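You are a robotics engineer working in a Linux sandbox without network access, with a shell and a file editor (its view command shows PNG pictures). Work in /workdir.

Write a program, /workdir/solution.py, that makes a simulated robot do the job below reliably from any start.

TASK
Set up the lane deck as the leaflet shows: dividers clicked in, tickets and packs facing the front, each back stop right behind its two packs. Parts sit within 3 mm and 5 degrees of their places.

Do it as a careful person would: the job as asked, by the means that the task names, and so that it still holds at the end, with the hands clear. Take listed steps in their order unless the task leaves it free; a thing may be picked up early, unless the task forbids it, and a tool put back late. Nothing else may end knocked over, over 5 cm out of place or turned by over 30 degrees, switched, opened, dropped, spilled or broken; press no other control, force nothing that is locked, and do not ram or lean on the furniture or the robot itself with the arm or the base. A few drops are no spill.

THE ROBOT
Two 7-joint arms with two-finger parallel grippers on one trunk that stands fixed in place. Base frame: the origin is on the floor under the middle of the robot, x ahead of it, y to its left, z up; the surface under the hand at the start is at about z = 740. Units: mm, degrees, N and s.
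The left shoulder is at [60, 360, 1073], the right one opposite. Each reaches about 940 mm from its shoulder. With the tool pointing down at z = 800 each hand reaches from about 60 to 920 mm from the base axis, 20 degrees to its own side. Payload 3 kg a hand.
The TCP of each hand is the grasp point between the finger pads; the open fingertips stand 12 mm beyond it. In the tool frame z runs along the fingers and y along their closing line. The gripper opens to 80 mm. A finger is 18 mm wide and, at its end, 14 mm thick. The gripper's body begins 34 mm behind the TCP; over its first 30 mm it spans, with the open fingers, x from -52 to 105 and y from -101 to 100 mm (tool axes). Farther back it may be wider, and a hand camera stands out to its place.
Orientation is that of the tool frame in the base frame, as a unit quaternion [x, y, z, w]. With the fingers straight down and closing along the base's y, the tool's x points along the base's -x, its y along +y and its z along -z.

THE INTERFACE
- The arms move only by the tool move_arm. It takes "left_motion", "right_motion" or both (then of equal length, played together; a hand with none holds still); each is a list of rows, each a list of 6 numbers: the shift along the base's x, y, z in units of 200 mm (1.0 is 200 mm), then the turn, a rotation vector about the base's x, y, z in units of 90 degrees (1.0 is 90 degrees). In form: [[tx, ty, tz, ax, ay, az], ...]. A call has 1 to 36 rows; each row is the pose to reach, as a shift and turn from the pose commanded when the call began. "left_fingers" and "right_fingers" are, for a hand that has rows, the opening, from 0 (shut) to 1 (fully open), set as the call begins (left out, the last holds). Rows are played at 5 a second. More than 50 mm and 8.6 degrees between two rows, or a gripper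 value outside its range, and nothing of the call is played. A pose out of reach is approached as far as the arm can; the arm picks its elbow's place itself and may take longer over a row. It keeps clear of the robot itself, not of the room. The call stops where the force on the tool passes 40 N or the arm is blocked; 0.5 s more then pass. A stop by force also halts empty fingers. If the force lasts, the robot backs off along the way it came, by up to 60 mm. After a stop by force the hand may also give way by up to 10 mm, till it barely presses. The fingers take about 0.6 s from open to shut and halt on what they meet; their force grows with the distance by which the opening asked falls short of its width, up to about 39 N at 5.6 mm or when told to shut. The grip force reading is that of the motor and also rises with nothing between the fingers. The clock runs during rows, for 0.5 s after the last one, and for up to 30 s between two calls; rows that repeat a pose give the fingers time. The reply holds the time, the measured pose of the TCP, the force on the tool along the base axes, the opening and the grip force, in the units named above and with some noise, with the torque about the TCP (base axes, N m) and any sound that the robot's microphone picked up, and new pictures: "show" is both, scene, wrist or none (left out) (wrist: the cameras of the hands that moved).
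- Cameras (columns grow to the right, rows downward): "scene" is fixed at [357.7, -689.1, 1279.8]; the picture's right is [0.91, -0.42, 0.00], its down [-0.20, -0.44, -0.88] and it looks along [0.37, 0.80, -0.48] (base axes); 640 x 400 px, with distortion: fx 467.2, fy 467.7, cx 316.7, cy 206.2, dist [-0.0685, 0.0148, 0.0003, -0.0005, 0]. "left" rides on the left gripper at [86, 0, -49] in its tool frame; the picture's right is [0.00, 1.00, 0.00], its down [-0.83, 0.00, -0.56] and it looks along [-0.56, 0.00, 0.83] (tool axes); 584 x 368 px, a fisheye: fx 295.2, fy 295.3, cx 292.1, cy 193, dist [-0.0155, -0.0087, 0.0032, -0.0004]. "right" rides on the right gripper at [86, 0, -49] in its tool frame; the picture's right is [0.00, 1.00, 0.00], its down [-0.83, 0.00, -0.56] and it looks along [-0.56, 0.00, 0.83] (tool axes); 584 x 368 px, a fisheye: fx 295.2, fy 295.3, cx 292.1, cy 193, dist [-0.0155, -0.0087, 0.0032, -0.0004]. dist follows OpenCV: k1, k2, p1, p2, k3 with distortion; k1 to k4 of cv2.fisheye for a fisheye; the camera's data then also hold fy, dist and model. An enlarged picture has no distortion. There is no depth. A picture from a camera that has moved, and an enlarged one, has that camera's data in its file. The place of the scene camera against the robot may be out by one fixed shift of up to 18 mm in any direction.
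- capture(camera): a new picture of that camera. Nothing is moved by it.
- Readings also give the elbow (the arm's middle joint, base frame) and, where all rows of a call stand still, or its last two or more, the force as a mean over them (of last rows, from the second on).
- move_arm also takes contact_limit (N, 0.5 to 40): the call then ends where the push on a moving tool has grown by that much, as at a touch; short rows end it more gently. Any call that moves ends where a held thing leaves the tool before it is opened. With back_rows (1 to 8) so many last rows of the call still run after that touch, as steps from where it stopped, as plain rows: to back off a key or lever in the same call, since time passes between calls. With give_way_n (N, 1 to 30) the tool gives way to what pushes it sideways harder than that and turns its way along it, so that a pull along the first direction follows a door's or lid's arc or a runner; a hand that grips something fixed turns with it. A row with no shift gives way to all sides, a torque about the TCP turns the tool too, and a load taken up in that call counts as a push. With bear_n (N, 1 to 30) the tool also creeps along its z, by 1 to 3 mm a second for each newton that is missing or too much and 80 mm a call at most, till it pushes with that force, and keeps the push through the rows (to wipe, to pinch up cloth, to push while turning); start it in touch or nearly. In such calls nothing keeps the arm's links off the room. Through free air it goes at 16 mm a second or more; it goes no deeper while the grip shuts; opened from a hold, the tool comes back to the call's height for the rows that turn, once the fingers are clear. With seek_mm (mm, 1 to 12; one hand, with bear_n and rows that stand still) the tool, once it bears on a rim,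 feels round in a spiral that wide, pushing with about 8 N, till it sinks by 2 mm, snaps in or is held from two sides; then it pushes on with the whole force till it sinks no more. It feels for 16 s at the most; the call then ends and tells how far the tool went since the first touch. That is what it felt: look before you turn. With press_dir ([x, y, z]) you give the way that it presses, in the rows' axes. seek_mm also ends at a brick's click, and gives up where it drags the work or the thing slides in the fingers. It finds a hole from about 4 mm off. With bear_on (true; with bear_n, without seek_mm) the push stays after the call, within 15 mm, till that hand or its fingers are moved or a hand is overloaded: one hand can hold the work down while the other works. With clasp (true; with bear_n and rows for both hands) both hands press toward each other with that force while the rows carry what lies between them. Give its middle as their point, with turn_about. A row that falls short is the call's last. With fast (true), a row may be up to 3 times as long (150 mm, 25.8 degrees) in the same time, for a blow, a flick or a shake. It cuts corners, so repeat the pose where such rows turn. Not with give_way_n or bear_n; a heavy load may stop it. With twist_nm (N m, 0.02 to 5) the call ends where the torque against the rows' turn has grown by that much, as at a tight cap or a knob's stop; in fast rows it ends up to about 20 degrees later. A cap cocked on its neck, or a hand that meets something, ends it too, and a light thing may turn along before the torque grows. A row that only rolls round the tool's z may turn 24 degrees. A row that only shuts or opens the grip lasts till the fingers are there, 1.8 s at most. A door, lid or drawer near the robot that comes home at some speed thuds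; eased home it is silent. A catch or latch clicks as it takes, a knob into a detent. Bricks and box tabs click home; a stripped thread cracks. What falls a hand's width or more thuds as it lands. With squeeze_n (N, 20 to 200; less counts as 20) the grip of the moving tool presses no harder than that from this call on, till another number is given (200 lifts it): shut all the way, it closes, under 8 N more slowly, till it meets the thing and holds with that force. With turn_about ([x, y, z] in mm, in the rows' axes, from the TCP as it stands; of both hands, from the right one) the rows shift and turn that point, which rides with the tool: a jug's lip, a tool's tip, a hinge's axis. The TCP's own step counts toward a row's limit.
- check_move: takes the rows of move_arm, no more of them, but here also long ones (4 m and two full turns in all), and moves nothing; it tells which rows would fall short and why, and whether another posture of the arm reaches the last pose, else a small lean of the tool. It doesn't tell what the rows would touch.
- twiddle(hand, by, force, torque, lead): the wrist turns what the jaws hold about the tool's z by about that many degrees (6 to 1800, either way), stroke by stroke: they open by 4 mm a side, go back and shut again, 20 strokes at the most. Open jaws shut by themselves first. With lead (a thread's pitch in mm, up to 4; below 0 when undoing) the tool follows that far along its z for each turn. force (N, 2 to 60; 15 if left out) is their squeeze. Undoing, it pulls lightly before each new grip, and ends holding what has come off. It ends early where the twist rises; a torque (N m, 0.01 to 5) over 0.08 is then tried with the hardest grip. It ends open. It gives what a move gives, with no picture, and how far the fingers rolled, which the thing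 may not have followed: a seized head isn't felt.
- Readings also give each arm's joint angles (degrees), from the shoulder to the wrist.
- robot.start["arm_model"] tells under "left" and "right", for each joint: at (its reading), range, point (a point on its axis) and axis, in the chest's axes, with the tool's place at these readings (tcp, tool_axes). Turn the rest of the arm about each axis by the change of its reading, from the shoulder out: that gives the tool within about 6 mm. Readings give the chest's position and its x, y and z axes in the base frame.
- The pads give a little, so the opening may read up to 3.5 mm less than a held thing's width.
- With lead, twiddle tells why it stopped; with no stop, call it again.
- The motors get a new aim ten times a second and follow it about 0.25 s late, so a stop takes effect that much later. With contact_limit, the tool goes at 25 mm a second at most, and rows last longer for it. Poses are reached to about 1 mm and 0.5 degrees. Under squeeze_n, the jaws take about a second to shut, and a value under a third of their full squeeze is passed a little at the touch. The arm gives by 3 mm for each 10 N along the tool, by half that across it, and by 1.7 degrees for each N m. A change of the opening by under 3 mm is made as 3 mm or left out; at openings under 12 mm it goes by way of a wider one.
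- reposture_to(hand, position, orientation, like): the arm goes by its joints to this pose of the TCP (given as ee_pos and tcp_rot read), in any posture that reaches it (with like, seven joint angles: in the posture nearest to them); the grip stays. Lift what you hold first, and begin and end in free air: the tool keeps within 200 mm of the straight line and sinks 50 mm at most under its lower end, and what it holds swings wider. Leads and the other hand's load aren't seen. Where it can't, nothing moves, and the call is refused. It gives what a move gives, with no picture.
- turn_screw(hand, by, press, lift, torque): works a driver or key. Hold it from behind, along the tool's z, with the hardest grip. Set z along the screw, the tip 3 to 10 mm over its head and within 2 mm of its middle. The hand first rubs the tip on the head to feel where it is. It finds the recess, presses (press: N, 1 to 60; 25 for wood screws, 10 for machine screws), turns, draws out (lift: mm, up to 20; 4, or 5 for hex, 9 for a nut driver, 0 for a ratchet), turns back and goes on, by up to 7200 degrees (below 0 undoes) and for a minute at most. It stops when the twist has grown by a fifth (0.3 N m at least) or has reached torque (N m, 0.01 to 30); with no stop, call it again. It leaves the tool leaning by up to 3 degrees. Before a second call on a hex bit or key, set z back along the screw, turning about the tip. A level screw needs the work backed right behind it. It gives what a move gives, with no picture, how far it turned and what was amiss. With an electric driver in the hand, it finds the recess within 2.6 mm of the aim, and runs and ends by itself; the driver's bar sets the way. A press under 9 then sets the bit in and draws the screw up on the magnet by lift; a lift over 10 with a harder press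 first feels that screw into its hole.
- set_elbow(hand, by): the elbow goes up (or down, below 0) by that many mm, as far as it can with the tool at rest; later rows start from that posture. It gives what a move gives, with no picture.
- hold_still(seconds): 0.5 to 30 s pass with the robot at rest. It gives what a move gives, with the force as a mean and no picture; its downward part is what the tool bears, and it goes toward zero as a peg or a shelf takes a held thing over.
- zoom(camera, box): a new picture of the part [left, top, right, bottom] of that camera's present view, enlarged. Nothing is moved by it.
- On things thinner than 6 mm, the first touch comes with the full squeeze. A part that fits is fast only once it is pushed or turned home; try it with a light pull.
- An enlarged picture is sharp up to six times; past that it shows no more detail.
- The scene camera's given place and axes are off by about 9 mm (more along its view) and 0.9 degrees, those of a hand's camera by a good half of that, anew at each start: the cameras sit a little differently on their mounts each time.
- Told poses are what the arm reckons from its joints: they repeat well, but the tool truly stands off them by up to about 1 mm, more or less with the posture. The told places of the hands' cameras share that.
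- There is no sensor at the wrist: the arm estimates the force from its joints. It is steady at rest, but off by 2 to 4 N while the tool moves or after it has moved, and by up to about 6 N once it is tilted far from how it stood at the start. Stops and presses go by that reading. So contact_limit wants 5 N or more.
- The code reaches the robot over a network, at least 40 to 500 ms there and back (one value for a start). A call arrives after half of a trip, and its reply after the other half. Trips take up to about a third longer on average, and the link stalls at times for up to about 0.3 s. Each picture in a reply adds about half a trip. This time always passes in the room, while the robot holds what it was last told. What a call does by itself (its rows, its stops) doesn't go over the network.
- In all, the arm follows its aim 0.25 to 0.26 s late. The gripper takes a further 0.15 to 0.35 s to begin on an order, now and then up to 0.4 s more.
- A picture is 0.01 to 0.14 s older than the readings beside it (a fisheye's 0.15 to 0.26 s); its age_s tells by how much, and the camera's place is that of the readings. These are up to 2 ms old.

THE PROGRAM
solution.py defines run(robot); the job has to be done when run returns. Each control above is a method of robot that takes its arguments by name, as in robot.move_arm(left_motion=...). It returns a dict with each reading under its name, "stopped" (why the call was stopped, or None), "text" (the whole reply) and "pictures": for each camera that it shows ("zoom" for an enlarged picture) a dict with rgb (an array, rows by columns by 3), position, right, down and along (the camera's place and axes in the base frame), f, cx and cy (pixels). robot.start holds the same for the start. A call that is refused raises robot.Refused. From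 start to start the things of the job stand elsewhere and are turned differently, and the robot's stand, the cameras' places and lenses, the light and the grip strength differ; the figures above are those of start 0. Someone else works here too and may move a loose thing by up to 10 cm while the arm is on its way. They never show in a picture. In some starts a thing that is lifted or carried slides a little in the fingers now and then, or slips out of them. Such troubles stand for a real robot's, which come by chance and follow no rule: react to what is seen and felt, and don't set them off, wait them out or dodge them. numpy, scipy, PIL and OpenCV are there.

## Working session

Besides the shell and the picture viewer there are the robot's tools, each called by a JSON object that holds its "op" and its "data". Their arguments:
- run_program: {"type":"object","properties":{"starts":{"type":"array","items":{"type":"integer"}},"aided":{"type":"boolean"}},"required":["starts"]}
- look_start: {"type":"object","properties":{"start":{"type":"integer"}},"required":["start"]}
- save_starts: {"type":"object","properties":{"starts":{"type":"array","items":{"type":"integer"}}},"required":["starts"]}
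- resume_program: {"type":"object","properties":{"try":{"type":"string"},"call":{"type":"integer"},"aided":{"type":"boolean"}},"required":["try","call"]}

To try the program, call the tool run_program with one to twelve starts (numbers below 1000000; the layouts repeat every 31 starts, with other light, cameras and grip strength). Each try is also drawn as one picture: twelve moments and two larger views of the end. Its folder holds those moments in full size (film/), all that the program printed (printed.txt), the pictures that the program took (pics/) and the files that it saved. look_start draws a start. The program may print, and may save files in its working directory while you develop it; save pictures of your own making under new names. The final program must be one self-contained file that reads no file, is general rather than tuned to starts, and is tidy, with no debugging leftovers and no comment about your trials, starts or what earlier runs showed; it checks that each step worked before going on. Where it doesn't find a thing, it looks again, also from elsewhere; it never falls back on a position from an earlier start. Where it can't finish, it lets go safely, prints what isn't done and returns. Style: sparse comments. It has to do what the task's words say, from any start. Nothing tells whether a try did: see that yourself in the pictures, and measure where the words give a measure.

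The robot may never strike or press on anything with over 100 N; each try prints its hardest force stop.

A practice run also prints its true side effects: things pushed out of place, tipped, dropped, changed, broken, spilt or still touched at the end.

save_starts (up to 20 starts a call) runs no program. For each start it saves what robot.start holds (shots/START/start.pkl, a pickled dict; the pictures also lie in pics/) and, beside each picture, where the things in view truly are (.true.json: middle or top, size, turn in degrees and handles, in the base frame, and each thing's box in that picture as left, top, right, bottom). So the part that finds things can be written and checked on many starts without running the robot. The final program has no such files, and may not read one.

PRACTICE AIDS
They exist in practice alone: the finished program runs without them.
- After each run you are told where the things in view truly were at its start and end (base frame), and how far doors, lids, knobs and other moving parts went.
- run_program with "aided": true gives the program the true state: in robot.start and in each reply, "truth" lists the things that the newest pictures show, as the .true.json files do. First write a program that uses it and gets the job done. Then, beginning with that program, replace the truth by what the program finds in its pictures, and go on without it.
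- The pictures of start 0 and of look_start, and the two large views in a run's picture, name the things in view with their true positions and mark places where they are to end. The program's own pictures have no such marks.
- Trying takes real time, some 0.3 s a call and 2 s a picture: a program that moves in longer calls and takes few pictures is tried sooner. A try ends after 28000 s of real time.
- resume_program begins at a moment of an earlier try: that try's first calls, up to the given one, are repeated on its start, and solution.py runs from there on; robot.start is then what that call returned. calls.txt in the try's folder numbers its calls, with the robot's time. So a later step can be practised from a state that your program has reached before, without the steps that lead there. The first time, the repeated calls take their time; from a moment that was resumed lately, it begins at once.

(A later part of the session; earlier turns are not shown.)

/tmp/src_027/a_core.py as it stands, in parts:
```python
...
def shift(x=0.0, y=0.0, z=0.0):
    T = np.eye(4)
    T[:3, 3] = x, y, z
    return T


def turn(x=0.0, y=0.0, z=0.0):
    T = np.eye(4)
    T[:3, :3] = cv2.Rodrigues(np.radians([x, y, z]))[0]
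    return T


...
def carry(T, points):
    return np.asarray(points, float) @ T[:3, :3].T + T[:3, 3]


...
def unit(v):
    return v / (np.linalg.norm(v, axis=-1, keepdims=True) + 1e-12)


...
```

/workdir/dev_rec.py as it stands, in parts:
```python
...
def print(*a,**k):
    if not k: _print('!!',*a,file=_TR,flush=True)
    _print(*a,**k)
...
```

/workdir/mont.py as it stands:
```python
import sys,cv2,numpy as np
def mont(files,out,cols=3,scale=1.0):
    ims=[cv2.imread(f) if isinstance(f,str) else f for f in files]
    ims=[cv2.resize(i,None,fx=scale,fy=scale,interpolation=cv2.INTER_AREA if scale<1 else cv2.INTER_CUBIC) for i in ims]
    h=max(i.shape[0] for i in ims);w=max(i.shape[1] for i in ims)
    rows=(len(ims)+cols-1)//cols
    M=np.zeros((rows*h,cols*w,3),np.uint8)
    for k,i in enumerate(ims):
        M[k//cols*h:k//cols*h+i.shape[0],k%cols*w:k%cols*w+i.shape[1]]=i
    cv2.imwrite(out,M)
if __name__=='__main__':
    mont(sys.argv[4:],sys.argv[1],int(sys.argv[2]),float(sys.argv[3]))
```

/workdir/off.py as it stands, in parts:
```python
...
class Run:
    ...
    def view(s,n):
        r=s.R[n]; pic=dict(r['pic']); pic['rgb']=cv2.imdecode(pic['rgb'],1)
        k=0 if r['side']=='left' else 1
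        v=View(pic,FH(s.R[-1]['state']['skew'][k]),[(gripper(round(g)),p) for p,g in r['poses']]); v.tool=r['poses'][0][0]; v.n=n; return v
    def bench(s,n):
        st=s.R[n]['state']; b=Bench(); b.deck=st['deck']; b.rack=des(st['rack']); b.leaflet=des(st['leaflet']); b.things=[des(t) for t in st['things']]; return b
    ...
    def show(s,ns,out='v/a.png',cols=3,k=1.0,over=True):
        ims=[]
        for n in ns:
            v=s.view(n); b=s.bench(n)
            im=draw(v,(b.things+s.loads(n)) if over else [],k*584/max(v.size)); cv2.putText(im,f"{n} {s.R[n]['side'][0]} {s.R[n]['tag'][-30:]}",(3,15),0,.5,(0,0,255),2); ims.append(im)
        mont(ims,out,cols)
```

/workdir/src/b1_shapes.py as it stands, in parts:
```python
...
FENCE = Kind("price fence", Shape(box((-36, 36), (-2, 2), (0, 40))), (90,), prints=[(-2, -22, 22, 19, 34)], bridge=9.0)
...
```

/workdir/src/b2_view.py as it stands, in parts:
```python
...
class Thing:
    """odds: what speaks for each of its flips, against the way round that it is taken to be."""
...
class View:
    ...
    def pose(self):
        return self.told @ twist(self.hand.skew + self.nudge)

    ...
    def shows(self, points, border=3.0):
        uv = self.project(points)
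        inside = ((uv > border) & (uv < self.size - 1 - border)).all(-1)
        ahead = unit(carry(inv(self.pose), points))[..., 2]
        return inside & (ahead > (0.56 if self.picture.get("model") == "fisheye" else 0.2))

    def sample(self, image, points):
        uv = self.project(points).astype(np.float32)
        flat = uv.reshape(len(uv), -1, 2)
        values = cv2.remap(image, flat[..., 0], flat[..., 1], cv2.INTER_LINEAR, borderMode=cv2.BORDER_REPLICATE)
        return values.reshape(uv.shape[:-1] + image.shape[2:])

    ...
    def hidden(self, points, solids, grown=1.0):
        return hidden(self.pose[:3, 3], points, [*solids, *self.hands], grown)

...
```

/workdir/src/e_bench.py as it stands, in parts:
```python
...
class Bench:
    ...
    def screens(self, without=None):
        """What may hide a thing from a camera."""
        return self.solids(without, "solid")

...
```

View /workdir/v/a.png

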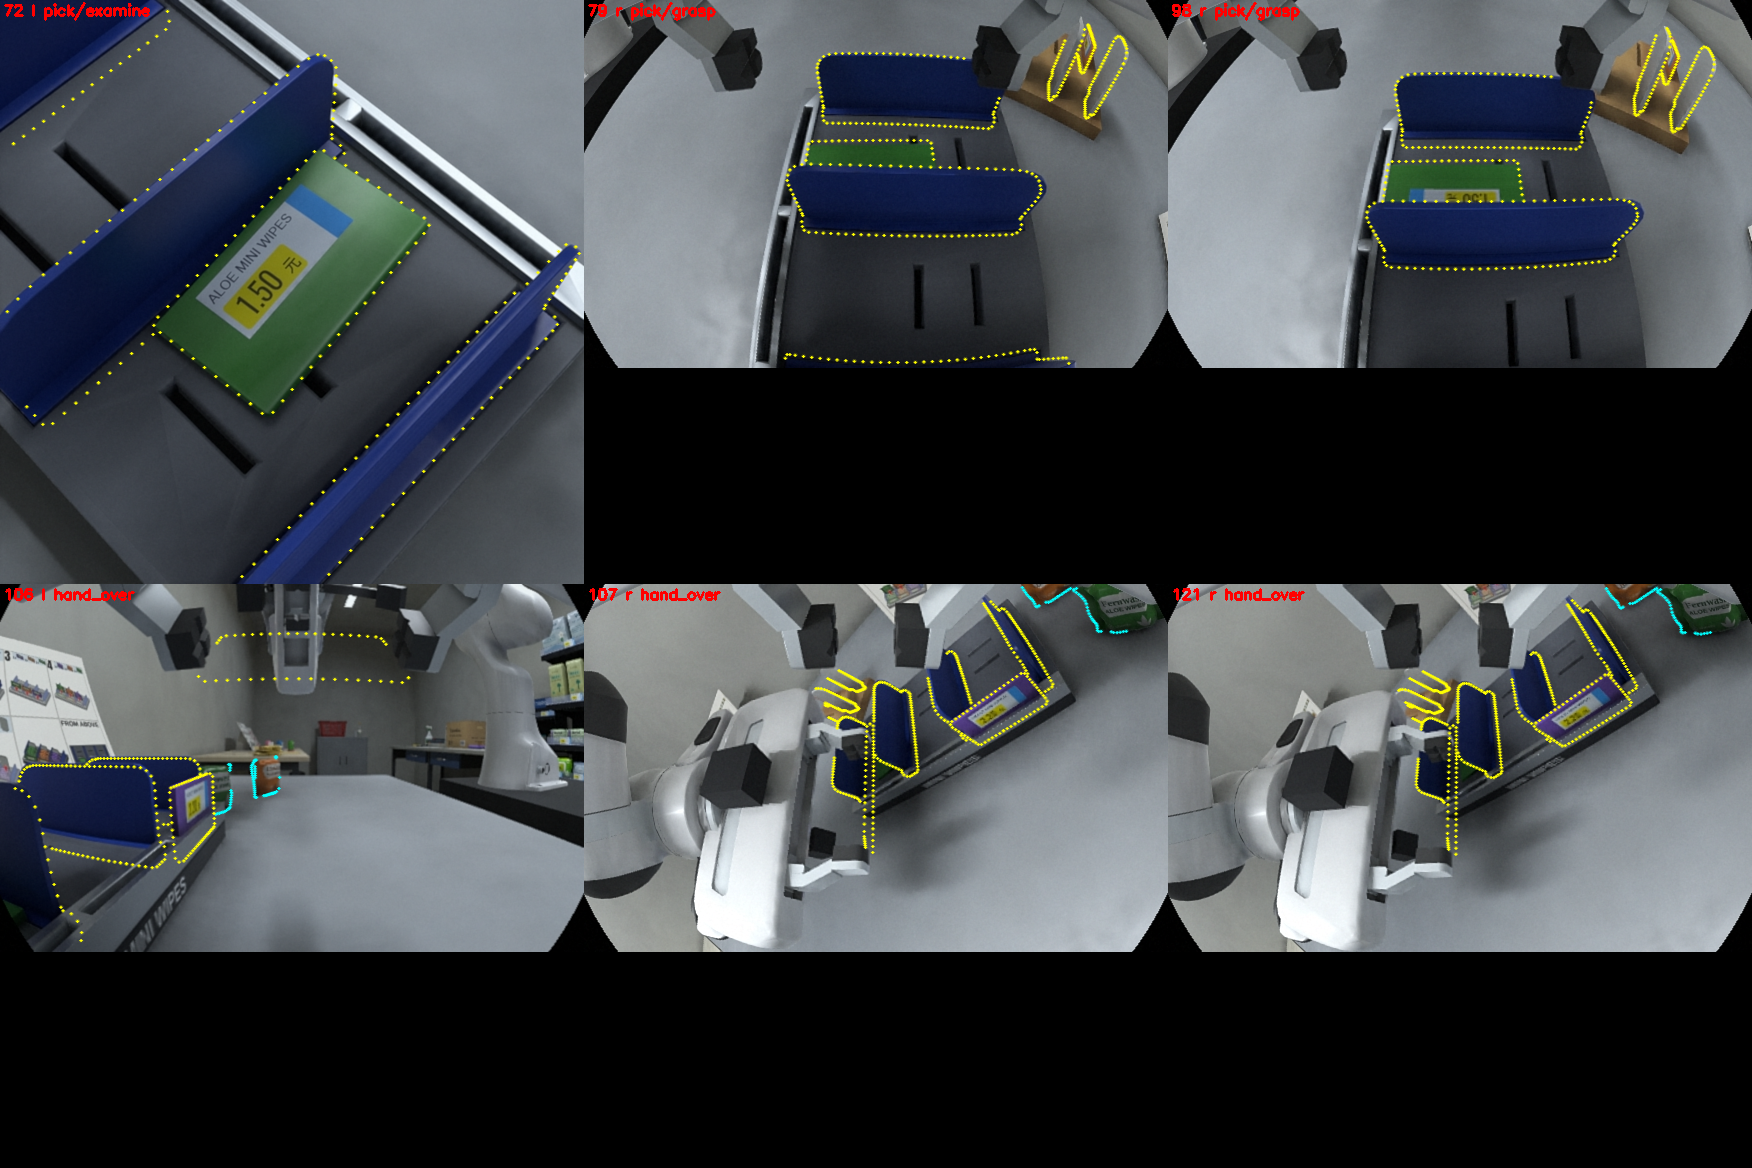

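```bash
cd /workdir && f=runs/029_start44/trace.txt; n=$(grep -n "DROP <orange pack" $f | head -1| cut -d: -f1); sed -n "$n,\$p" $f | grep -v "u1.00>$\|^ *deck \|elbow\|rack <\|take_stock\|confirm.*False" | cut -c1-160 | head -75
```

```text
!! the orange pack slipped out of the right hand
search [586.  -14.5 862.8] t=698
    <orange pack [596.  -65.7 779. ] h-1 u0.00>
pick <orange pack [596.  -65.7 779. ] h-1 u0.00> <orange pack [-46.   0.  28.] h-90 u1.00> t=714
      confirm orange pack views[103] True [-1.1  0.  -0.6 -0.  -0.  -0. ] 0.88 ERR [-1. -0. -2.] y0.2 tilt90
  ~ left stopped in row 20 (left hand): the force on the tool changed by as muc  short 6.8 F [1.3, -0.3, -1.0] gap 0.0
  ~ left   short 2.6 F [-0.8, 0.4, -1.2] gap 0.0
!! the orange pack first had to be drawn clear
search [577.6 -75.1 779. ] t=763
    <orange pack [592.8 -74.3 779. ] h-0 u-0.00>
pick <orange pack [592.8 -74.3 779. ] h-0 u-0.00> <orange pack [-46.   0.  28.] h-90 u1.00> t=787
      confirm orange pack views[109] True [-1.8  0.  -0.6  0.   0.2 -0. ] 0.94 ERR [-0.8  0.4 -2. ] y-0.1 tilt90
  grasp right <orange pack [591.2 -73.6 779. ] h-0 u-0.00> grip(w72 at[ 0.   3.3 19.4] in[ 0.  -1.  -0.3])  t=806
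      confirm orange pack views[110] True [ 1.6  0.  -1.   0.  -1.2  0. ] 0.73 ERR [ 0.2  1.3 -2. ] y-1.4 tilt90
      confirm orange pack views[110, 109] True [-1.3  0.   0.9  0.   0.9 -0. ] 0.77 ERR [-0.7  0.5 -2. ] y-0.4 tilt90
!! the right hand missed the orange pack
search [591.3 -73.5 779. ] t=830
    <orange pack [594.  -74.5 779. ] h-1 u-0.00>
pick <orange pack [594.  -74.5 779. ] h-1 u-0.00> <orange pack [-46.   0.  28.] h-90 u1.00> t=847
      confirm orange pack views[116] True [-2.   0.  -0.7  0.   0.4 -0. ] 0.95 ERR [-0.9  0.2 -2. ] y-0.6 tilt90
  ~ right stopped in row 20 (right hand): the force on the tool changed by as mu  short 6.8 F [-0.3, 1.4, 0.3] gap 0.0
!! the orange pack first had to be drawn clear
search [572.1 -73.8 779. ] t=879
    <orange pack [592.8 -73.5 779. ] h-0 u-0.00>
pick <orange pack [592.8 -73.5 779. ] h-0 u-0.00> <orange pack [-46.   0.  28.] h-90 u1.00> t=898
      confirm orange pack views[122] True [-1.6  0.  -0.7  0.   0.3 -0. ] 0.92 ERR [-0.7  0.1 -2. ] y-0.1 tilt90
  grasp right <orange pack [591.3 -72.9 779. ] h-0 u-0.00> grip(w72 at[ 0.   3.3 19.4] in[ 0.  -1.  -0.3])  t=916
      confirm orange pack views[123] True [ 2.2  0.  -0.8  0.  -1.9  0. ] 0.62 ERR [ 0.6  0.9 -2. ] y-2.0 tilt90
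      confirm orange pack views[123, 122] True [-1.8  0.   0.9  0.   1.6 -0. ] 0.72 ERR [-0.5  0.1 -2. ] y-0.4 tilt90
    ~ right stopped in row 15 (right hand): the force on the tool changed by as mu  short 27.9 F [-3.3, 0.7, 0.6] gap 79.9
!! the right hand missed the orange pack
search [591.5 -72.9 779. ] t=929
    <orange pack [593.2 -73.6 779. ] h-0 u-0.00>
pick <orange pack [593.2 -73.6 779. ] h-0 u-0.00> <orange pack [-46.   0.  28.] h-90 u1.00> t=949
      confirm orange pack views[129] True [-1.7  0.  -1.   0.   0.2 -0. ] 0.93 ERR [-1.4  0.4 -2. ] y-0.2 tilt90
  grasp left <orange pack [591.6 -72.6 779. ] h-0 u-0.00> grip(w72 at[ 0.  3. 22.] in[ 0. -1.  0.])  t=952
      confirm orange pack views[130] True [ 0.3  0.   2.4 -0.   0.2  0. ] 0.92 ERR [-1. -2. -2.] y0.0 tilt90
      confirm orange pack views[130, 129] True [-0.2  0.  -1.9 -0.  -0.1 -0. ] 0.88 ERR [-1.3 -0.1 -2. ] y-0.1 tilt90
    ~ left stopped in row 15 (left hand): the force on the tool changed by as muc  short 27.0 F [-1.6, 1.2, -0.4] gap 79.2
!! the left hand missed the orange pack
search [591.7 -73.1 779. ] t=972
    <orange pack [593.4 -73.6 779. ] h-0 u-0.00>
pick <orange pack [593.4 -73.6 779. ] h-0 u-0.00> <orange pack [-46.   0.  28.] h-90 u1.00> t=997
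      confirm orange pack views[136] True [-1.5  0.  -0.5  0.   0.3 -0. ] 0.92 ERR [-1. -0. -2.] y-0.1 tilt90
  ~ right stopped in row 20 (right hand): the force on the tool changed by as mu  short 6.8 F [-1.4, 1.4, -1.9] gap 0.0
  ~ right   short 3.0 F [0.1, 1.3, -0.5] gap 0.0
!! the orange pack first had to be drawn clear
search [574.7 -63.  779. ] t=1029
    <orange pack [592.9 -65.7 779. ] h-0 u-0.00>
pick <orange pack [592.9 -65.7 779. ] h-0 u-0.00> <orange pack [-46.   0.  28.] h-90 u1.00> t=1044
      confirm orange pack views[142] True [-1.6  0.  -0.6 -0.   0.  -0. ] 0.9 ERR [-0.7 -0.  -2. ] y-0.1 tilt90
  grasp right <orange pack [591.3 -65.  779. ] h-0 u-0.00> grip(w72 at[ 0.   4.3 17. ] in[ 0.  -0.9 -0.5])  t=1066
      confirm orange pack views[143] True [ 1.8  0.  -1.2  0.   0.1  0. ] 0.81 ERR [ 1.1  1.2 -2. ] y-0.1 tilt90
      confirm orange pack views[143, 142] True [-1.6  0.   1.2  0.  -0.2 -0. ] 0.83 ERR [-0.6 -0.  -2. ] y-0.3 tilt90
!! the right hand missed the orange pack
search [591.4 -65.  779. ] t=1091
    <orange pack [594.6 -66.  779. ] h-0 u-0.00>
pick <orange pack [594.6 -66.  779. ] h-0 u-0.00> <orange pack [-46.   0.  28.] h-90 u1.00> t=1111
      confirm orange pack views[149] True [-1.8  0.  -0.6  0.   0.1 -0. ] 0.89 ERR [-1.1 -0.4 -2. ] y0.1 tilt90
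  ~ left stopped in row 21 (left hand): the force on the tool changed by as muc  short 6.6 F [-0.2, 0.6, -0.4] gap 0.0
!! the orange pack first had to be drawn clear
search [642.9 -65.4 779. ] t=1147
    <orange pack [638.8 -64.7 779. ] h-0 u-0.00>
pick <orange pack [638.8 -64.7 779. ] h-0 u-0.00> <orange pack [-46.   0.  28.] h-90 u1.00> t=1172
      confirm orange pack views[155] True [-0.9  0.  -0.7  0.  -0.1 -0. ] 0.85 ERR [-1.2  0.  -2. ] y-0.1 tilt90
  grasp right <orange pack [637.8 -64.  779. ] h-0 u-0.00> grip(w72 at[ 0.  3. 22.] in[ 0. -1.  0.])  t=1180
      confirm orange pack views[156] True [ 0.9  0.  -0.3  0.  -0.2 -0. ] 0.85 ERR [-0.4  0.4 -2. ] y-0.3 tilt90
      confirm orange pack views[156, 155] True [-0.6  0.   0.2  0.   0.1 -0. ] 0.81 ERR [-0.9  0.2 -2. ] y-0.2 tilt90
put_down right <orange pack [-46.   0.  28.] h-90 u1.00> t=1199
  ~ right stopped in row 12 (right hand): the force on the tool changed by as mu  short 3.7 F [-2.2, -0.2, -0.3] gap 70.7
pick <orange pack [420.2 140.2 751.5] h-45 u0.00> <orange pack [-46.   0.  28.] h-90 u1.00> t=1243
      confirm orange pack views[157] True [ 0.4  0.   1.6 -0.  -0.3  0. ] 0.97 ERR [-0.8 -1.1 -1.5] y-0.3 tilt90
  grasp right <orange pack [419.2 138.9 751.5] h-45 u0.00> grip(w56 at[11.4  3.3 28. ] in[-0.3 -1.   0. ])  t=1261
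      confirm orange pack views[158] True [-1.6  0.  -0.6  0.   0.4 -0. ] 0.68 ERR [-1.4  0.3 -1.5] y0.1 tilt90
      confirm orange pack views[158, 157] True [ 1.4  0.   0.5 -0.  -0.4 -0. ] 0.78 ERR [-0.8 -0.9 -1.5] y-0.3 tilt90
```

```bash
cd /workdir && f=runs/029_start44/trace.txt; n=$(grep -n "does not show well" $f | head -1| cut -d: -f1); sed -n "$((n-16)),$((n+3))p" $f | grep -v "^ *deck \|elbow\|rack <\|take_stock" | cut -c1-170;  python3 -c "
from off import *
r=Run('029_start44'); n=len(r.R); r.show([n-26,n-25,n-24,n-23],cols=4,k=0.8)
"
```

```text
      confirm orange pack views[194, 195, 196, 197, 198] False [0. 0. 0. 0. 0. 0.] 0.0 ERR [28.  -0.7 -0.5] y0.2 tilt0
    <back stop [761.1 172.9 788. ] h101 u1.00>
    <back stop [800.3 182.7 788. ] h-80 u1.00>
    <back stop [840.9 187.4 788. ] h-81 u1.00>
    <violet pack [ 737.7 -198.3  751.5] h16 u-0.00>
    <orange pack [ 514.9 -249.7  768. ] h-74 u1.00>
pick <orange pack [ 514.9 -249.7  768. ] h-74 u1.00> <orange pack [-18.   0.  28.] h-90 u1.00> t=1618
      confirm orange pack views[199] True [ 0.2  0.1 -0.   0.   0.  -0.7] 0.79 ERR [ 0.  -0.9 -0. ] y-0.9 tilt0
  grasp right <orange pack [ 515.  -249.9  768. ] h-75 u1.00> grip(w26 at[-2.3  0.  47.3] in[-0.3  0.  -1. ])  t=1636
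      confirm orange pack views[200] True [-0.  -0.1  0.   0.   0.   0.9] 0.88 ERR [-0.1 -0.9 -0. ] y-0.1 tilt0
      confirm orange pack views[200, 199] True [ 0.1  0.1 -0.   0.  -0.  -0.6] 0.84 ERR [ 0.  -0.9 -0. ] y-0.6 tilt0
    ~ right stopped in row 1 (right hand): the force on the tool passed its limit   short 0.3 F [-2.3, 1.0, -0.9] gap 25.9
insert right <orange pack [-18.   0.  28.] h-90 u1.00> t=1652
!! the orange pack does not show well in the hand
insert right <orange pack [-18.   0.  28.] h-90 u1.00> t=1661
!! the orange pack does not show well in the hand
```

View /workdir/v/a.png

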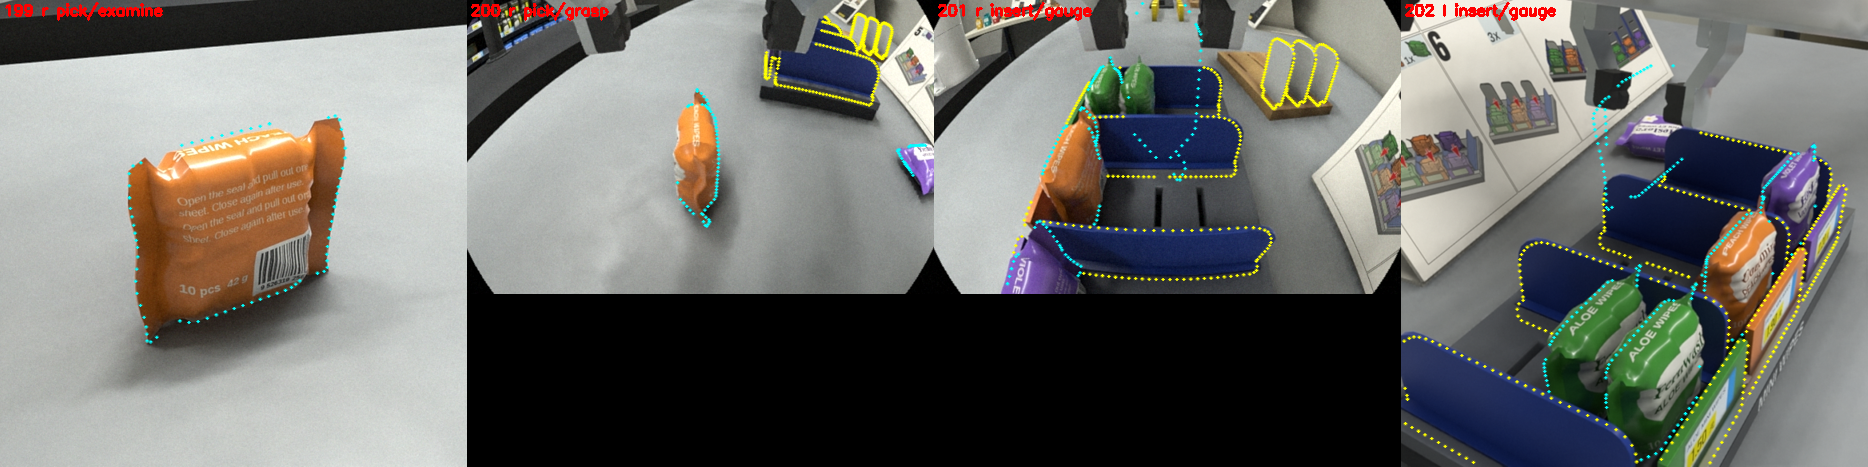

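```bash
cd /workdir && grep -h "passed its limit" runs/0[12]*/trace.txt runs/0[12]*/printed.txt | cut -c1-170 | head; grep -n -B2 -A2 "passed\|40 N" runs/029_start44/calls.txt | cut -c1-330 | head -8; f=runs/029_start50/trace.txt; n=$(grep -n "DROP <back stop" $f | head -1| cut -d: -f1); sed -n "$n,\$p" $f | grep -v "^ *deck \|elbow\|rack <\|take_stock" | cut -c1-170 | head -64
```

```text
    ~ right stopped in row 1 (right hand): the force on the tool passed its limit   short 0.3 F [-2.3, 1.0, -0.9] gap 25.9
    ~ left stopped in row 1 (left hand): the force on the tool passed its limit a  short 1.8 F [1.2, -3.3, 3.5] gap 70.2
  DROP <back stop [624.7  23.8 891.9] h-90 u1.00>
!! the back stop slipped out of the left hand
search [623.9   9.6 877.2] t=1580
      confirm back stop views[183, 184, 185, 186, 187] False [0. 0. 0. 0. 0. 0.] 0.39 ERR [ 0.7  6.5 -2.4] y0.0 tilt28
      confirm back stop views[183, 184, 185, 186, 187] False [0. 0. 0. 0. 0. 0.] 0.31 ERR [ 0.7 86.5 -2.4] y0.0 tilt28
    <back stop [795.4 240.4 787.6] h91 u1.00>
    <back stop [ 799.3 -146.   797.5] h71 u-0.89>
pick <back stop [ 799.3 -146.   797.5] h71 u-0.89> <back stop [ 0.  0. 32.] h-90 u1.00> t=1603
      confirm back stop views[188] False [0. 0. 0. 0. 0. 0.] 0.0 ERR [173.3 -76.   -2.5] y-19.2 tilt4
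!! the back stop is not where it was
search [ 799.3 -146.   797.5] t=1614
    <back stop [795.4 240.4 787.6] h91 u1.00>
    <back stop [626.1   7.3 799.6] h-89 u1.00>
    confirm back stop views[192, 193] False [0. 0. 0. 0. 0. 0.] 0.31 ERR [ 3.3  6.  -2.4] y1.1 tilt28
!! the back stop does not show in its place
search [626.3   8.  799.6] t=1642
      confirm back stop views[194, 195, 196, 197, 198] False [0. 0. 0. 0. 0. 0.] 0.35 ERR [ 0.6  6.2 -2.4] y0.0 tilt28
      confirm back stop views[194, 195, 196, 197, 198] False [0. 0. 0. 0. 0. 0.] 0.29 ERR [ 0.6 86.2 -2.4] y0.0 tilt28
    <back stop [795.4 240.4 787.6] h91 u1.00>
    <back stop [ 811.6 -143.7  773.6] h-144 u0.35>
pick <back stop [795.4 240.4 787.6] h91 u1.00> <back stop [ 0.  0. 32.] h-90 u1.00> t=1666
      confirm back stop views[199] True [ 0.2  0.8  0.   2.3  0.  -0.3] 0.79 ERR [ 1.3 -1.3 -0.4] y-0.8 tilt0
  grasp left <back stop [796.3 240.7 787.6] h91 u1.00> grip(w3 at[ 0.6  0.  81.6] in[ 0.3  0.  -1. ])  t=1677
      confirm rack views[200] True [-1.4 -0.1 -0.  -0.   0.  -0. ] 0.99 
      confirm back stop views[200, 199] True [ 0.  -0.6  0.  -2.4 -0.   0.4] 0.86 ERR [ 0.2 -1.3 -0.4] y-0.5 tilt0
insert left <back stop [ 0.  0. 32.] h-90 u1.00> t=1695
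  ~ left   short 8.8 F [0.1, 4.8, 14.8] gap 3.4
  unwind t=1700
    ~ left   short 8.1 F [0.1, -1.5, -4.6] gap 3.4
!! the left hand did not get there
insert left <back stop [ 0.  0. 32.] h-90 u1.00> t=1706
  ~ left   short 2.6 F [0.3, 4.6, 3.5] gap 3.4
      inspect views[201, 202] [11.2 -0.5  1.6 -0.5 -8.1  0.1] 0.71 ERR [-0.2 -2.1 -0.1] y0.4 tilt10
  ~ left   short 10.2 F [0.1, 3.0, 19.7] gap 3.4
  unwind t=1726
    ~ left   short 12.2 F [-1.2, -2.2, -3.6] gap 3.4
!! the left hand did not get there
insert left <back stop [ 0.  0. 32.] h-90 u1.00> t=1730
  ~ left   short 7.5 F [0.0, 7.1, 10.8] gap 3.2
  unwind t=1738
    ~ left   short 7.8 F [-0.5, -0.8, -2.8] gap 3.2
!! the left hand did not get there
insert left <back stop [ 0.  0. 32.] h-90 u1.00> t=1743
  ~ left   short 6.0 F [-2.4, 4.4, 11.7] gap 3.2
  unwind t=1751
    ~ left   short 6.0 F [0.9, -0.9, -3.6] gap 3.2
!! the left hand did not get there
insert left <back stop [ 0.  0. 32.] h-90 u1.00> t=1756
  ~ left   short 4.6 F [-1.6, 6.2, 5.9] gap 3.2
      inspect views[203, 204] [ 17.    0.7  -3.1   0.6 -11.6   0. ] 0.75 ERR [ 0.6 -0.6 -0.3] y-0.1 tilt13
  ~ left   short 9.7 F [-0.2, 5.3, 19.2] gap 3.2
  unwind t=1772
    ~ left   short 13.6 F [-0.6, -1.9, -2.7] gap 3.2
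!! the left hand did not get there
insert left <back stop [ 0.  0. 32.] h-90 u1.00> t=1777
  ~ left   short 8.9 F [-1.0, 6.1, 12.7] gap 3.4
  unwind t=1785
    ~ left   short 8.8 F [0.1, -0.6, -2.2] gap 3.2
!! the left hand did not get there
insert left <back stop [ 0.  0. 32.] h-90 u1.00> t=1789
  ~ left   short 3.2 F [0.2, 5.1, 4.8] gap 3.4
      inspect views[205, 206] [10.6 -0.8  0.4 -0.6 -7.5  0.1] 0.72 ERR [-0.1 -1.8  0.4] y0.3 tilt9
  ~ left   short 9.3 F [-1.4, 0.2, 19.9] gap 3.4
  unwind t=1809
```

```bash
cd /workdir && python3 -c "
from off import *
r=Run('029_start50'); r.show([183,185,186,193,201,202],cols=3,k=0.9)
"; grep -n "DROP <orange price" -A12 runs/029_start52/trace.txt | cut -c1-150 | grep -v "pack \["
```

```text
157:  DROP <orange price fence [658.7 146.3 866.9] h-89 u1.00>
158-!! the orange price fence slipped out of the left hand
159-search [619.8  76.  861.7] t=632
160-    elbow right [-72.2, -47.6, 49.4] [-27.1, -31.3, 9.1]
161-    deck [-0.3 -0.6 -0.2] 0.86 [0.2, 0.3, 0.1, 0.2, 0.1]
162-  take_stock views[71, 72, 73, 74, 75] [ 429.8 -114. ] [809.8 266. ] t=658
163-      confirm orange price fence views[71, 72, 73, 74, 75] False [0. 0. 0. 0. 0. 0.] 0.0 ERR [-0.7 79.4 -0.8] y0.8 tilt0
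164-    <green price fence [759.6 284.2 766. ] h-89 u1.00>
165-    <back stop [723.8 172.7 788. ] h92 u1.00>
166-    <back stop [762.3 174.  788. ] h-89 u1.00>
167-    <back stop [802.8 175.4 788. ] h89 u1.00>
```

View /workdir/v/a.png

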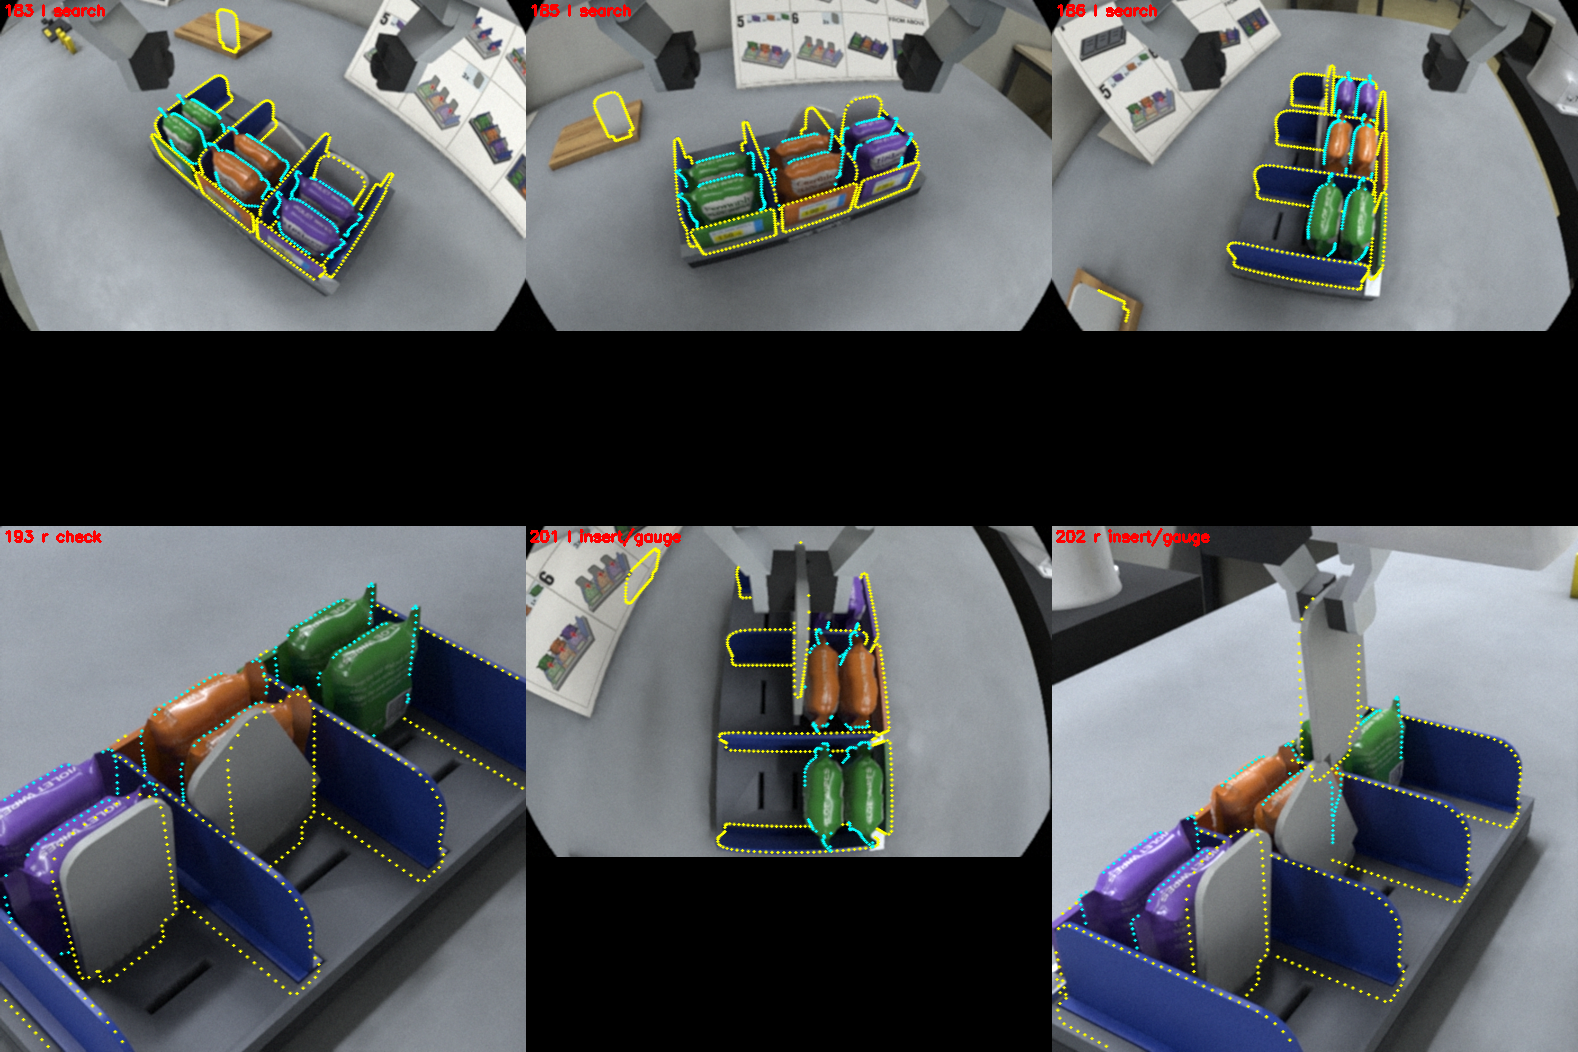

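```bash
cd /workdir && cat t32.py; python3 -c "
from off import *
r=Run('029_start52'); r.show([71,72,73,74,75,76],cols=3,k=0.9)
"
```

```text
# replays recorded searches offline: name -> first search after each drop
from off import *
import re
def searches(name):
    r=Run(name); L=open(glob.glob(f'/workdir/runs/{name}*/printed.txt')[0]).read().split('\n'); out=[]; fresh=False
    for l in L:
        if 'slipped' in l: fresh=True; what=l
        m=re.match(r'\s*take_stock views\[(.*?)\] \[(.*?)\] \[(.*?)\]',l)
        if m and fresh:
            fresh=False; out.append((what,[int(x) for x in m[1].split(',')],np.array(m[2].split(),float),np.array(m[3].split(),float)))
    return r,out
def replay(r,ns,low,high):
    b=r.bench(ns[-1]); V=[r.view(n) for n in ns]
    if np.linalg.norm((low+high)/2-b.deck[:2,3])<150: b.track_deck(V,spans=(0,20,120))
    old={id(t):(t,t.place) for t in b.things}; t0=time.time()
    b.take_stock(V,low,high,True)
    T={}
    for n in ns:
        for t in r.R[n]['truth'] or []: T[(t['name'],tuple(t['centre']))]=t
    return b,V,[t for t in b.things if id(t) not in old or old[id(t)][1] is not t.place],list(T.values()),time.time()-t0
NAMES={'green':'aloe','orange':'peach','violet':'violet'}
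def terr(t,T):
    c=[x for x in T if t.kind.name.split()[-1] in x['name'] and NAMES.get(t.colour,'') in x['name']]
    if not c: return 'no truth'
    x=min(c,key=lambda x:np.linalg.norm(x['centre']-t.middle)); tilt=np.degrees(np.arccos(t.pose[2,2]))
    return f"d{np.round(t.middle-x['centre'],1)} z{x['centre'][2]:.0f} tilt{tilt:.0f}/{x['tilt']}"
if __name__=='__main__':
    for name in sys.argv[1:]:
        name,*only=name.split(':')
        r,S=searches(name)
        for k,(what,ns,low,high) in enumerate(S):
            if only and str(k) not in only: continue
            b,V,new,T,dt=replay(r,ns,low,high)
            print(name,k,ns[0],'|',' ; '.join(f"{t} {terr(t,T)} s{fit(t,best_views(t,V),(.01,)*6,(2,),b.screens(t))[1]:.2f}" for t in new),'MISSING' if any(map(b.missing,SORTS)) else '',[str(s) for s in SORTS if b.missing(s)] or '',f'{dt:.0f}s',flush=True)
```

View /workdir/v/a.png

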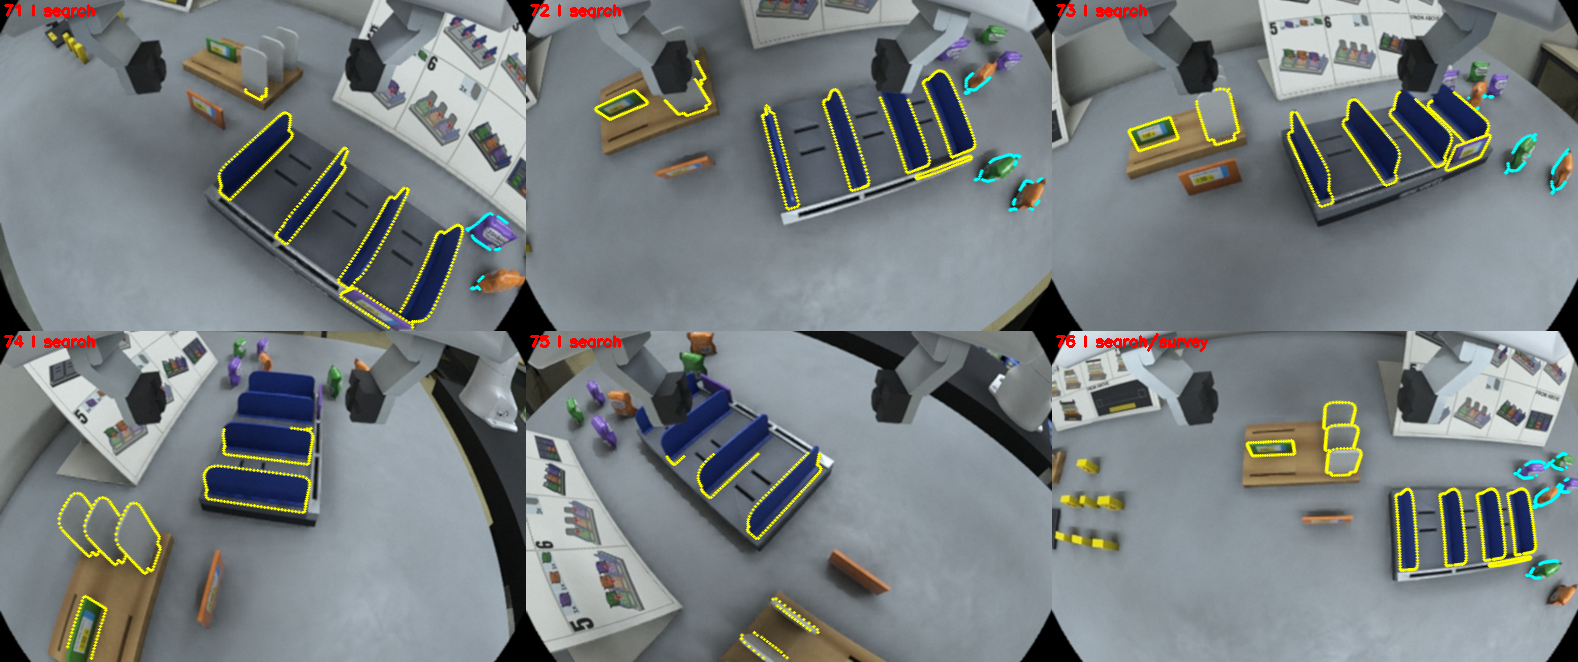

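```bash
cd /workdir && sed -i "s|open(glob.glob(f'/workdir/runs/{name}\*/printed.txt')\[0\])|open((glob.glob(f'/workdir/runs/{name}*/trace.txt')+glob.glob(f'/workdir/runs/{name}*/printed.txt'))[0])|" t32.py && cat > t37.py <<'EOF'
from off import *
# hsv statistics of the orange fence, the rack and the packs over runs
for f in sorted(glob.glob('runs/02[5-9]*/rec.pkl')):
    name=f.split('/')[1]; r=Run(name); out={}
    ns=[n for n,x in enumerate(r.R) if x['tag'].endswith('survey')][:6]
    if not ns or len(r.R)<ns[-1]+2: continue
    b=r.bench(ns[-1]+1)
    for side in ('left','right'):
      S={'fence':[],'rack':[]}
      for n in ns+list(range(ns[-1]+1,min(len(r.R),ns[-1]+50))):
        if r.R[n]['side']!=side: continue
        v=r.view(n); bb=b if n in ns else r.bench(n)
        hsv=cv2.cvtColor(v.rgb/255,cv2.COLOR_RGB2HSV)
        for t in [t for t in bb.things if t.kind is FENCE and t.colour=='orange']+[bb.rack]:
            if t.kind is FENCE: P=np.array([[x,0,z] for x in (-31,-27,27,31) for z in (16,22,28,34)])
            else: P=np.array([[x,y,16] for x in range(-80,81,20) for y in (-48,-20,20,48)])
            P=carry(t.pose,P); ok=v.shows(P)&~v.hidden(P,bb.screens(t),2)
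            if t.kind is FENCE and abs(unit(v.pose[:3,3]-t.middle)@t.pose[:3,1])<0.3: continue
            S['fence' if t.kind is FENCE else 'rack']+=list(v.sample(hsv,P)[ok])
      print(name,side[0],*[f"{k} n{len(a)} h{np.percentile(np.array(a)[:,0],(15,50,85)).round()} s{np.percentile(np.array(a)[:,1],(15,50,85))}" for k,a in S.items() if len(a)>20])
EOF
python3 t37.py | grep fence; python3 -c "
from off import *
r=Run('029_start52'); t=Thing(FENCE,'orange',shift(644,197,740)@turn(z=-89))
for n in range(71,77):
    v=r.view(n); hsv=cv2.cvtColor(v.rgb/255,cv2.COLOR_RGB2HSV); P=carry(t.pose,[[x,0,z] for x in (-29,29) for z in (8,20,32)]); print(n,np.median(v.sample(hsv,P),0))
"
```

```text
025_start36 l fence n40 h[24. 25. 25.] s[0.73 0.77 0.81] rack n96 h[30. 31. 33.] s[0.46 0.49 0.51]
026_start32 l fence n128 h[24. 25. 25.] s[0.73 0.78 0.81] rack n364 h[30. 31. 33.] s[0.44 0.47 0.5 ]
026_start32 r fence n66 h[22. 23. 24.] s[0.63 0.71 0.72] rack n161 h[30. 32. 34.] s[0.41 0.44 0.46]
026_start33 l fence n53 h[24. 25. 25.] s[0.75 0.78 0.8 ] rack n110 h[29. 31. 32.] s[0.44 0.47 0.49]
026_start34 l fence n204 h[24. 25. 26.] s[0.73 0.8  0.83] rack n347 h[29. 31. 33.] s[0.45 0.49 0.51]
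026_start36 l fence n121 h[24. 25. 25.] s[0.73 0.8  0.83] rack n279 h[29. 31. 33.] s[0.45 0.48 0.51]
026_start36 r fence n59 h[21. 22. 24.] s[0.5  0.58 0.65] rack n172 h[31. 32. 34.] s[0.43 0.46 0.48]
027_start33 l fence n167 h[23. 24. 26.] s[0.59 0.76 0.81] rack n335 h[30. 31. 32.] s[0.44 0.48 0.5 ]
027_start38 l fence n168 h[24. 25. 25.] s[0.71 0.78 0.81] rack n338 h[29. 31. 33.] s[0.44 0.48 0.5 ]
027_start39 l fence n210 h[24. 25. 26.] s[0.68 0.79 0.82] rack n408 h[30. 31. 33.] s[0.42 0.48 0.51]
027_start39 r fence n24 h[21. 23. 34.] s[0.36 0.45 0.69] rack n134 h[29. 31. 33.] s[0.43 0.47 0.49]
027_start41 l fence n223 h[23. 25. 25.] s[0.6  0.74 0.79] rack n347 h[29. 31. 33.] s[0.41 0.48 0.5 ]
028_start64 l fence n124 h[24. 25. 26.] s[0.7  0.79 0.82] rack n288 h[29. 31. 33.] s[0.43 0.48 0.5 ]
028_start65 l fence n202 h[23. 25. 26.] s[0.68 0.8  0.82] rack n350 h[30. 31. 33.] s[0.45 0.48 0.51]
028_start70 l fence n174 h[23. 25. 74.] s[0.45 0.77 0.86] rack n340 h[29. 31. 34.] s[0.39 0.48 0.52]
029_start42 l fence n121 h[23. 25. 26.] s[0.66 0.78 0.83] rack n313 h[29. 31. 33.] s[0.44 0.47 0.5 ]
029_start44 l fence n33 h[25. 25. 26.] s[0.76 0.8  0.81] rack n94 h[30. 31. 33.] s[0.47 0.49 0.51]
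029_start44 r fence n45 h[22. 24. 25.] s[0.54 0.65 0.77] rack n151 h[30. 32. 35.] s[0.41 0.45 0.47]
029_start48 l fence n106 h[24. 25. 26.] s[0.73 0.81 0.84] rack n254 h[30. 31. 33.] s[0.46 0.49 0.52]
029_start48 r fence n27 h[21. 23. 32.] s[0.36 0.57 0.69] rack n114 h[26. 31. 34.] s[0.38 0.45 0.48]
029_start50 l fence n182 h[23. 25. 26.] s[0.63 0.76 0.81] rack n362 h[29. 31. 33.] s[0.42 0.48 0.5 ]
029_start50 r fence n32 h[22. 24. 25.] s[0.52 0.72 0.78] rack n186 h[29. 31. 33.] s[0.39 0.43 0.46]
029_start58 l fence n117 h[23. 25. 26.] s[0.68 0.79 0.82] rack n274 h[30. 31. 33.] s[0.45 0.48 0.5 ]
029_start58 r fence n45 h[21. 24. 31.] s[0.41 0.55 0.73] rack n258 h[30. 32. 33.] s[0.44 0.48 0.5 ]
71 [22.99  0.61  0.47]
72 [23.19  0.55  0.56]
73 [23.33  0.73  0.41]
74 [22.36  0.49  0.51]
75 [20.48  0.56  0.36]
76 [22.66  0.6   0.72]
```

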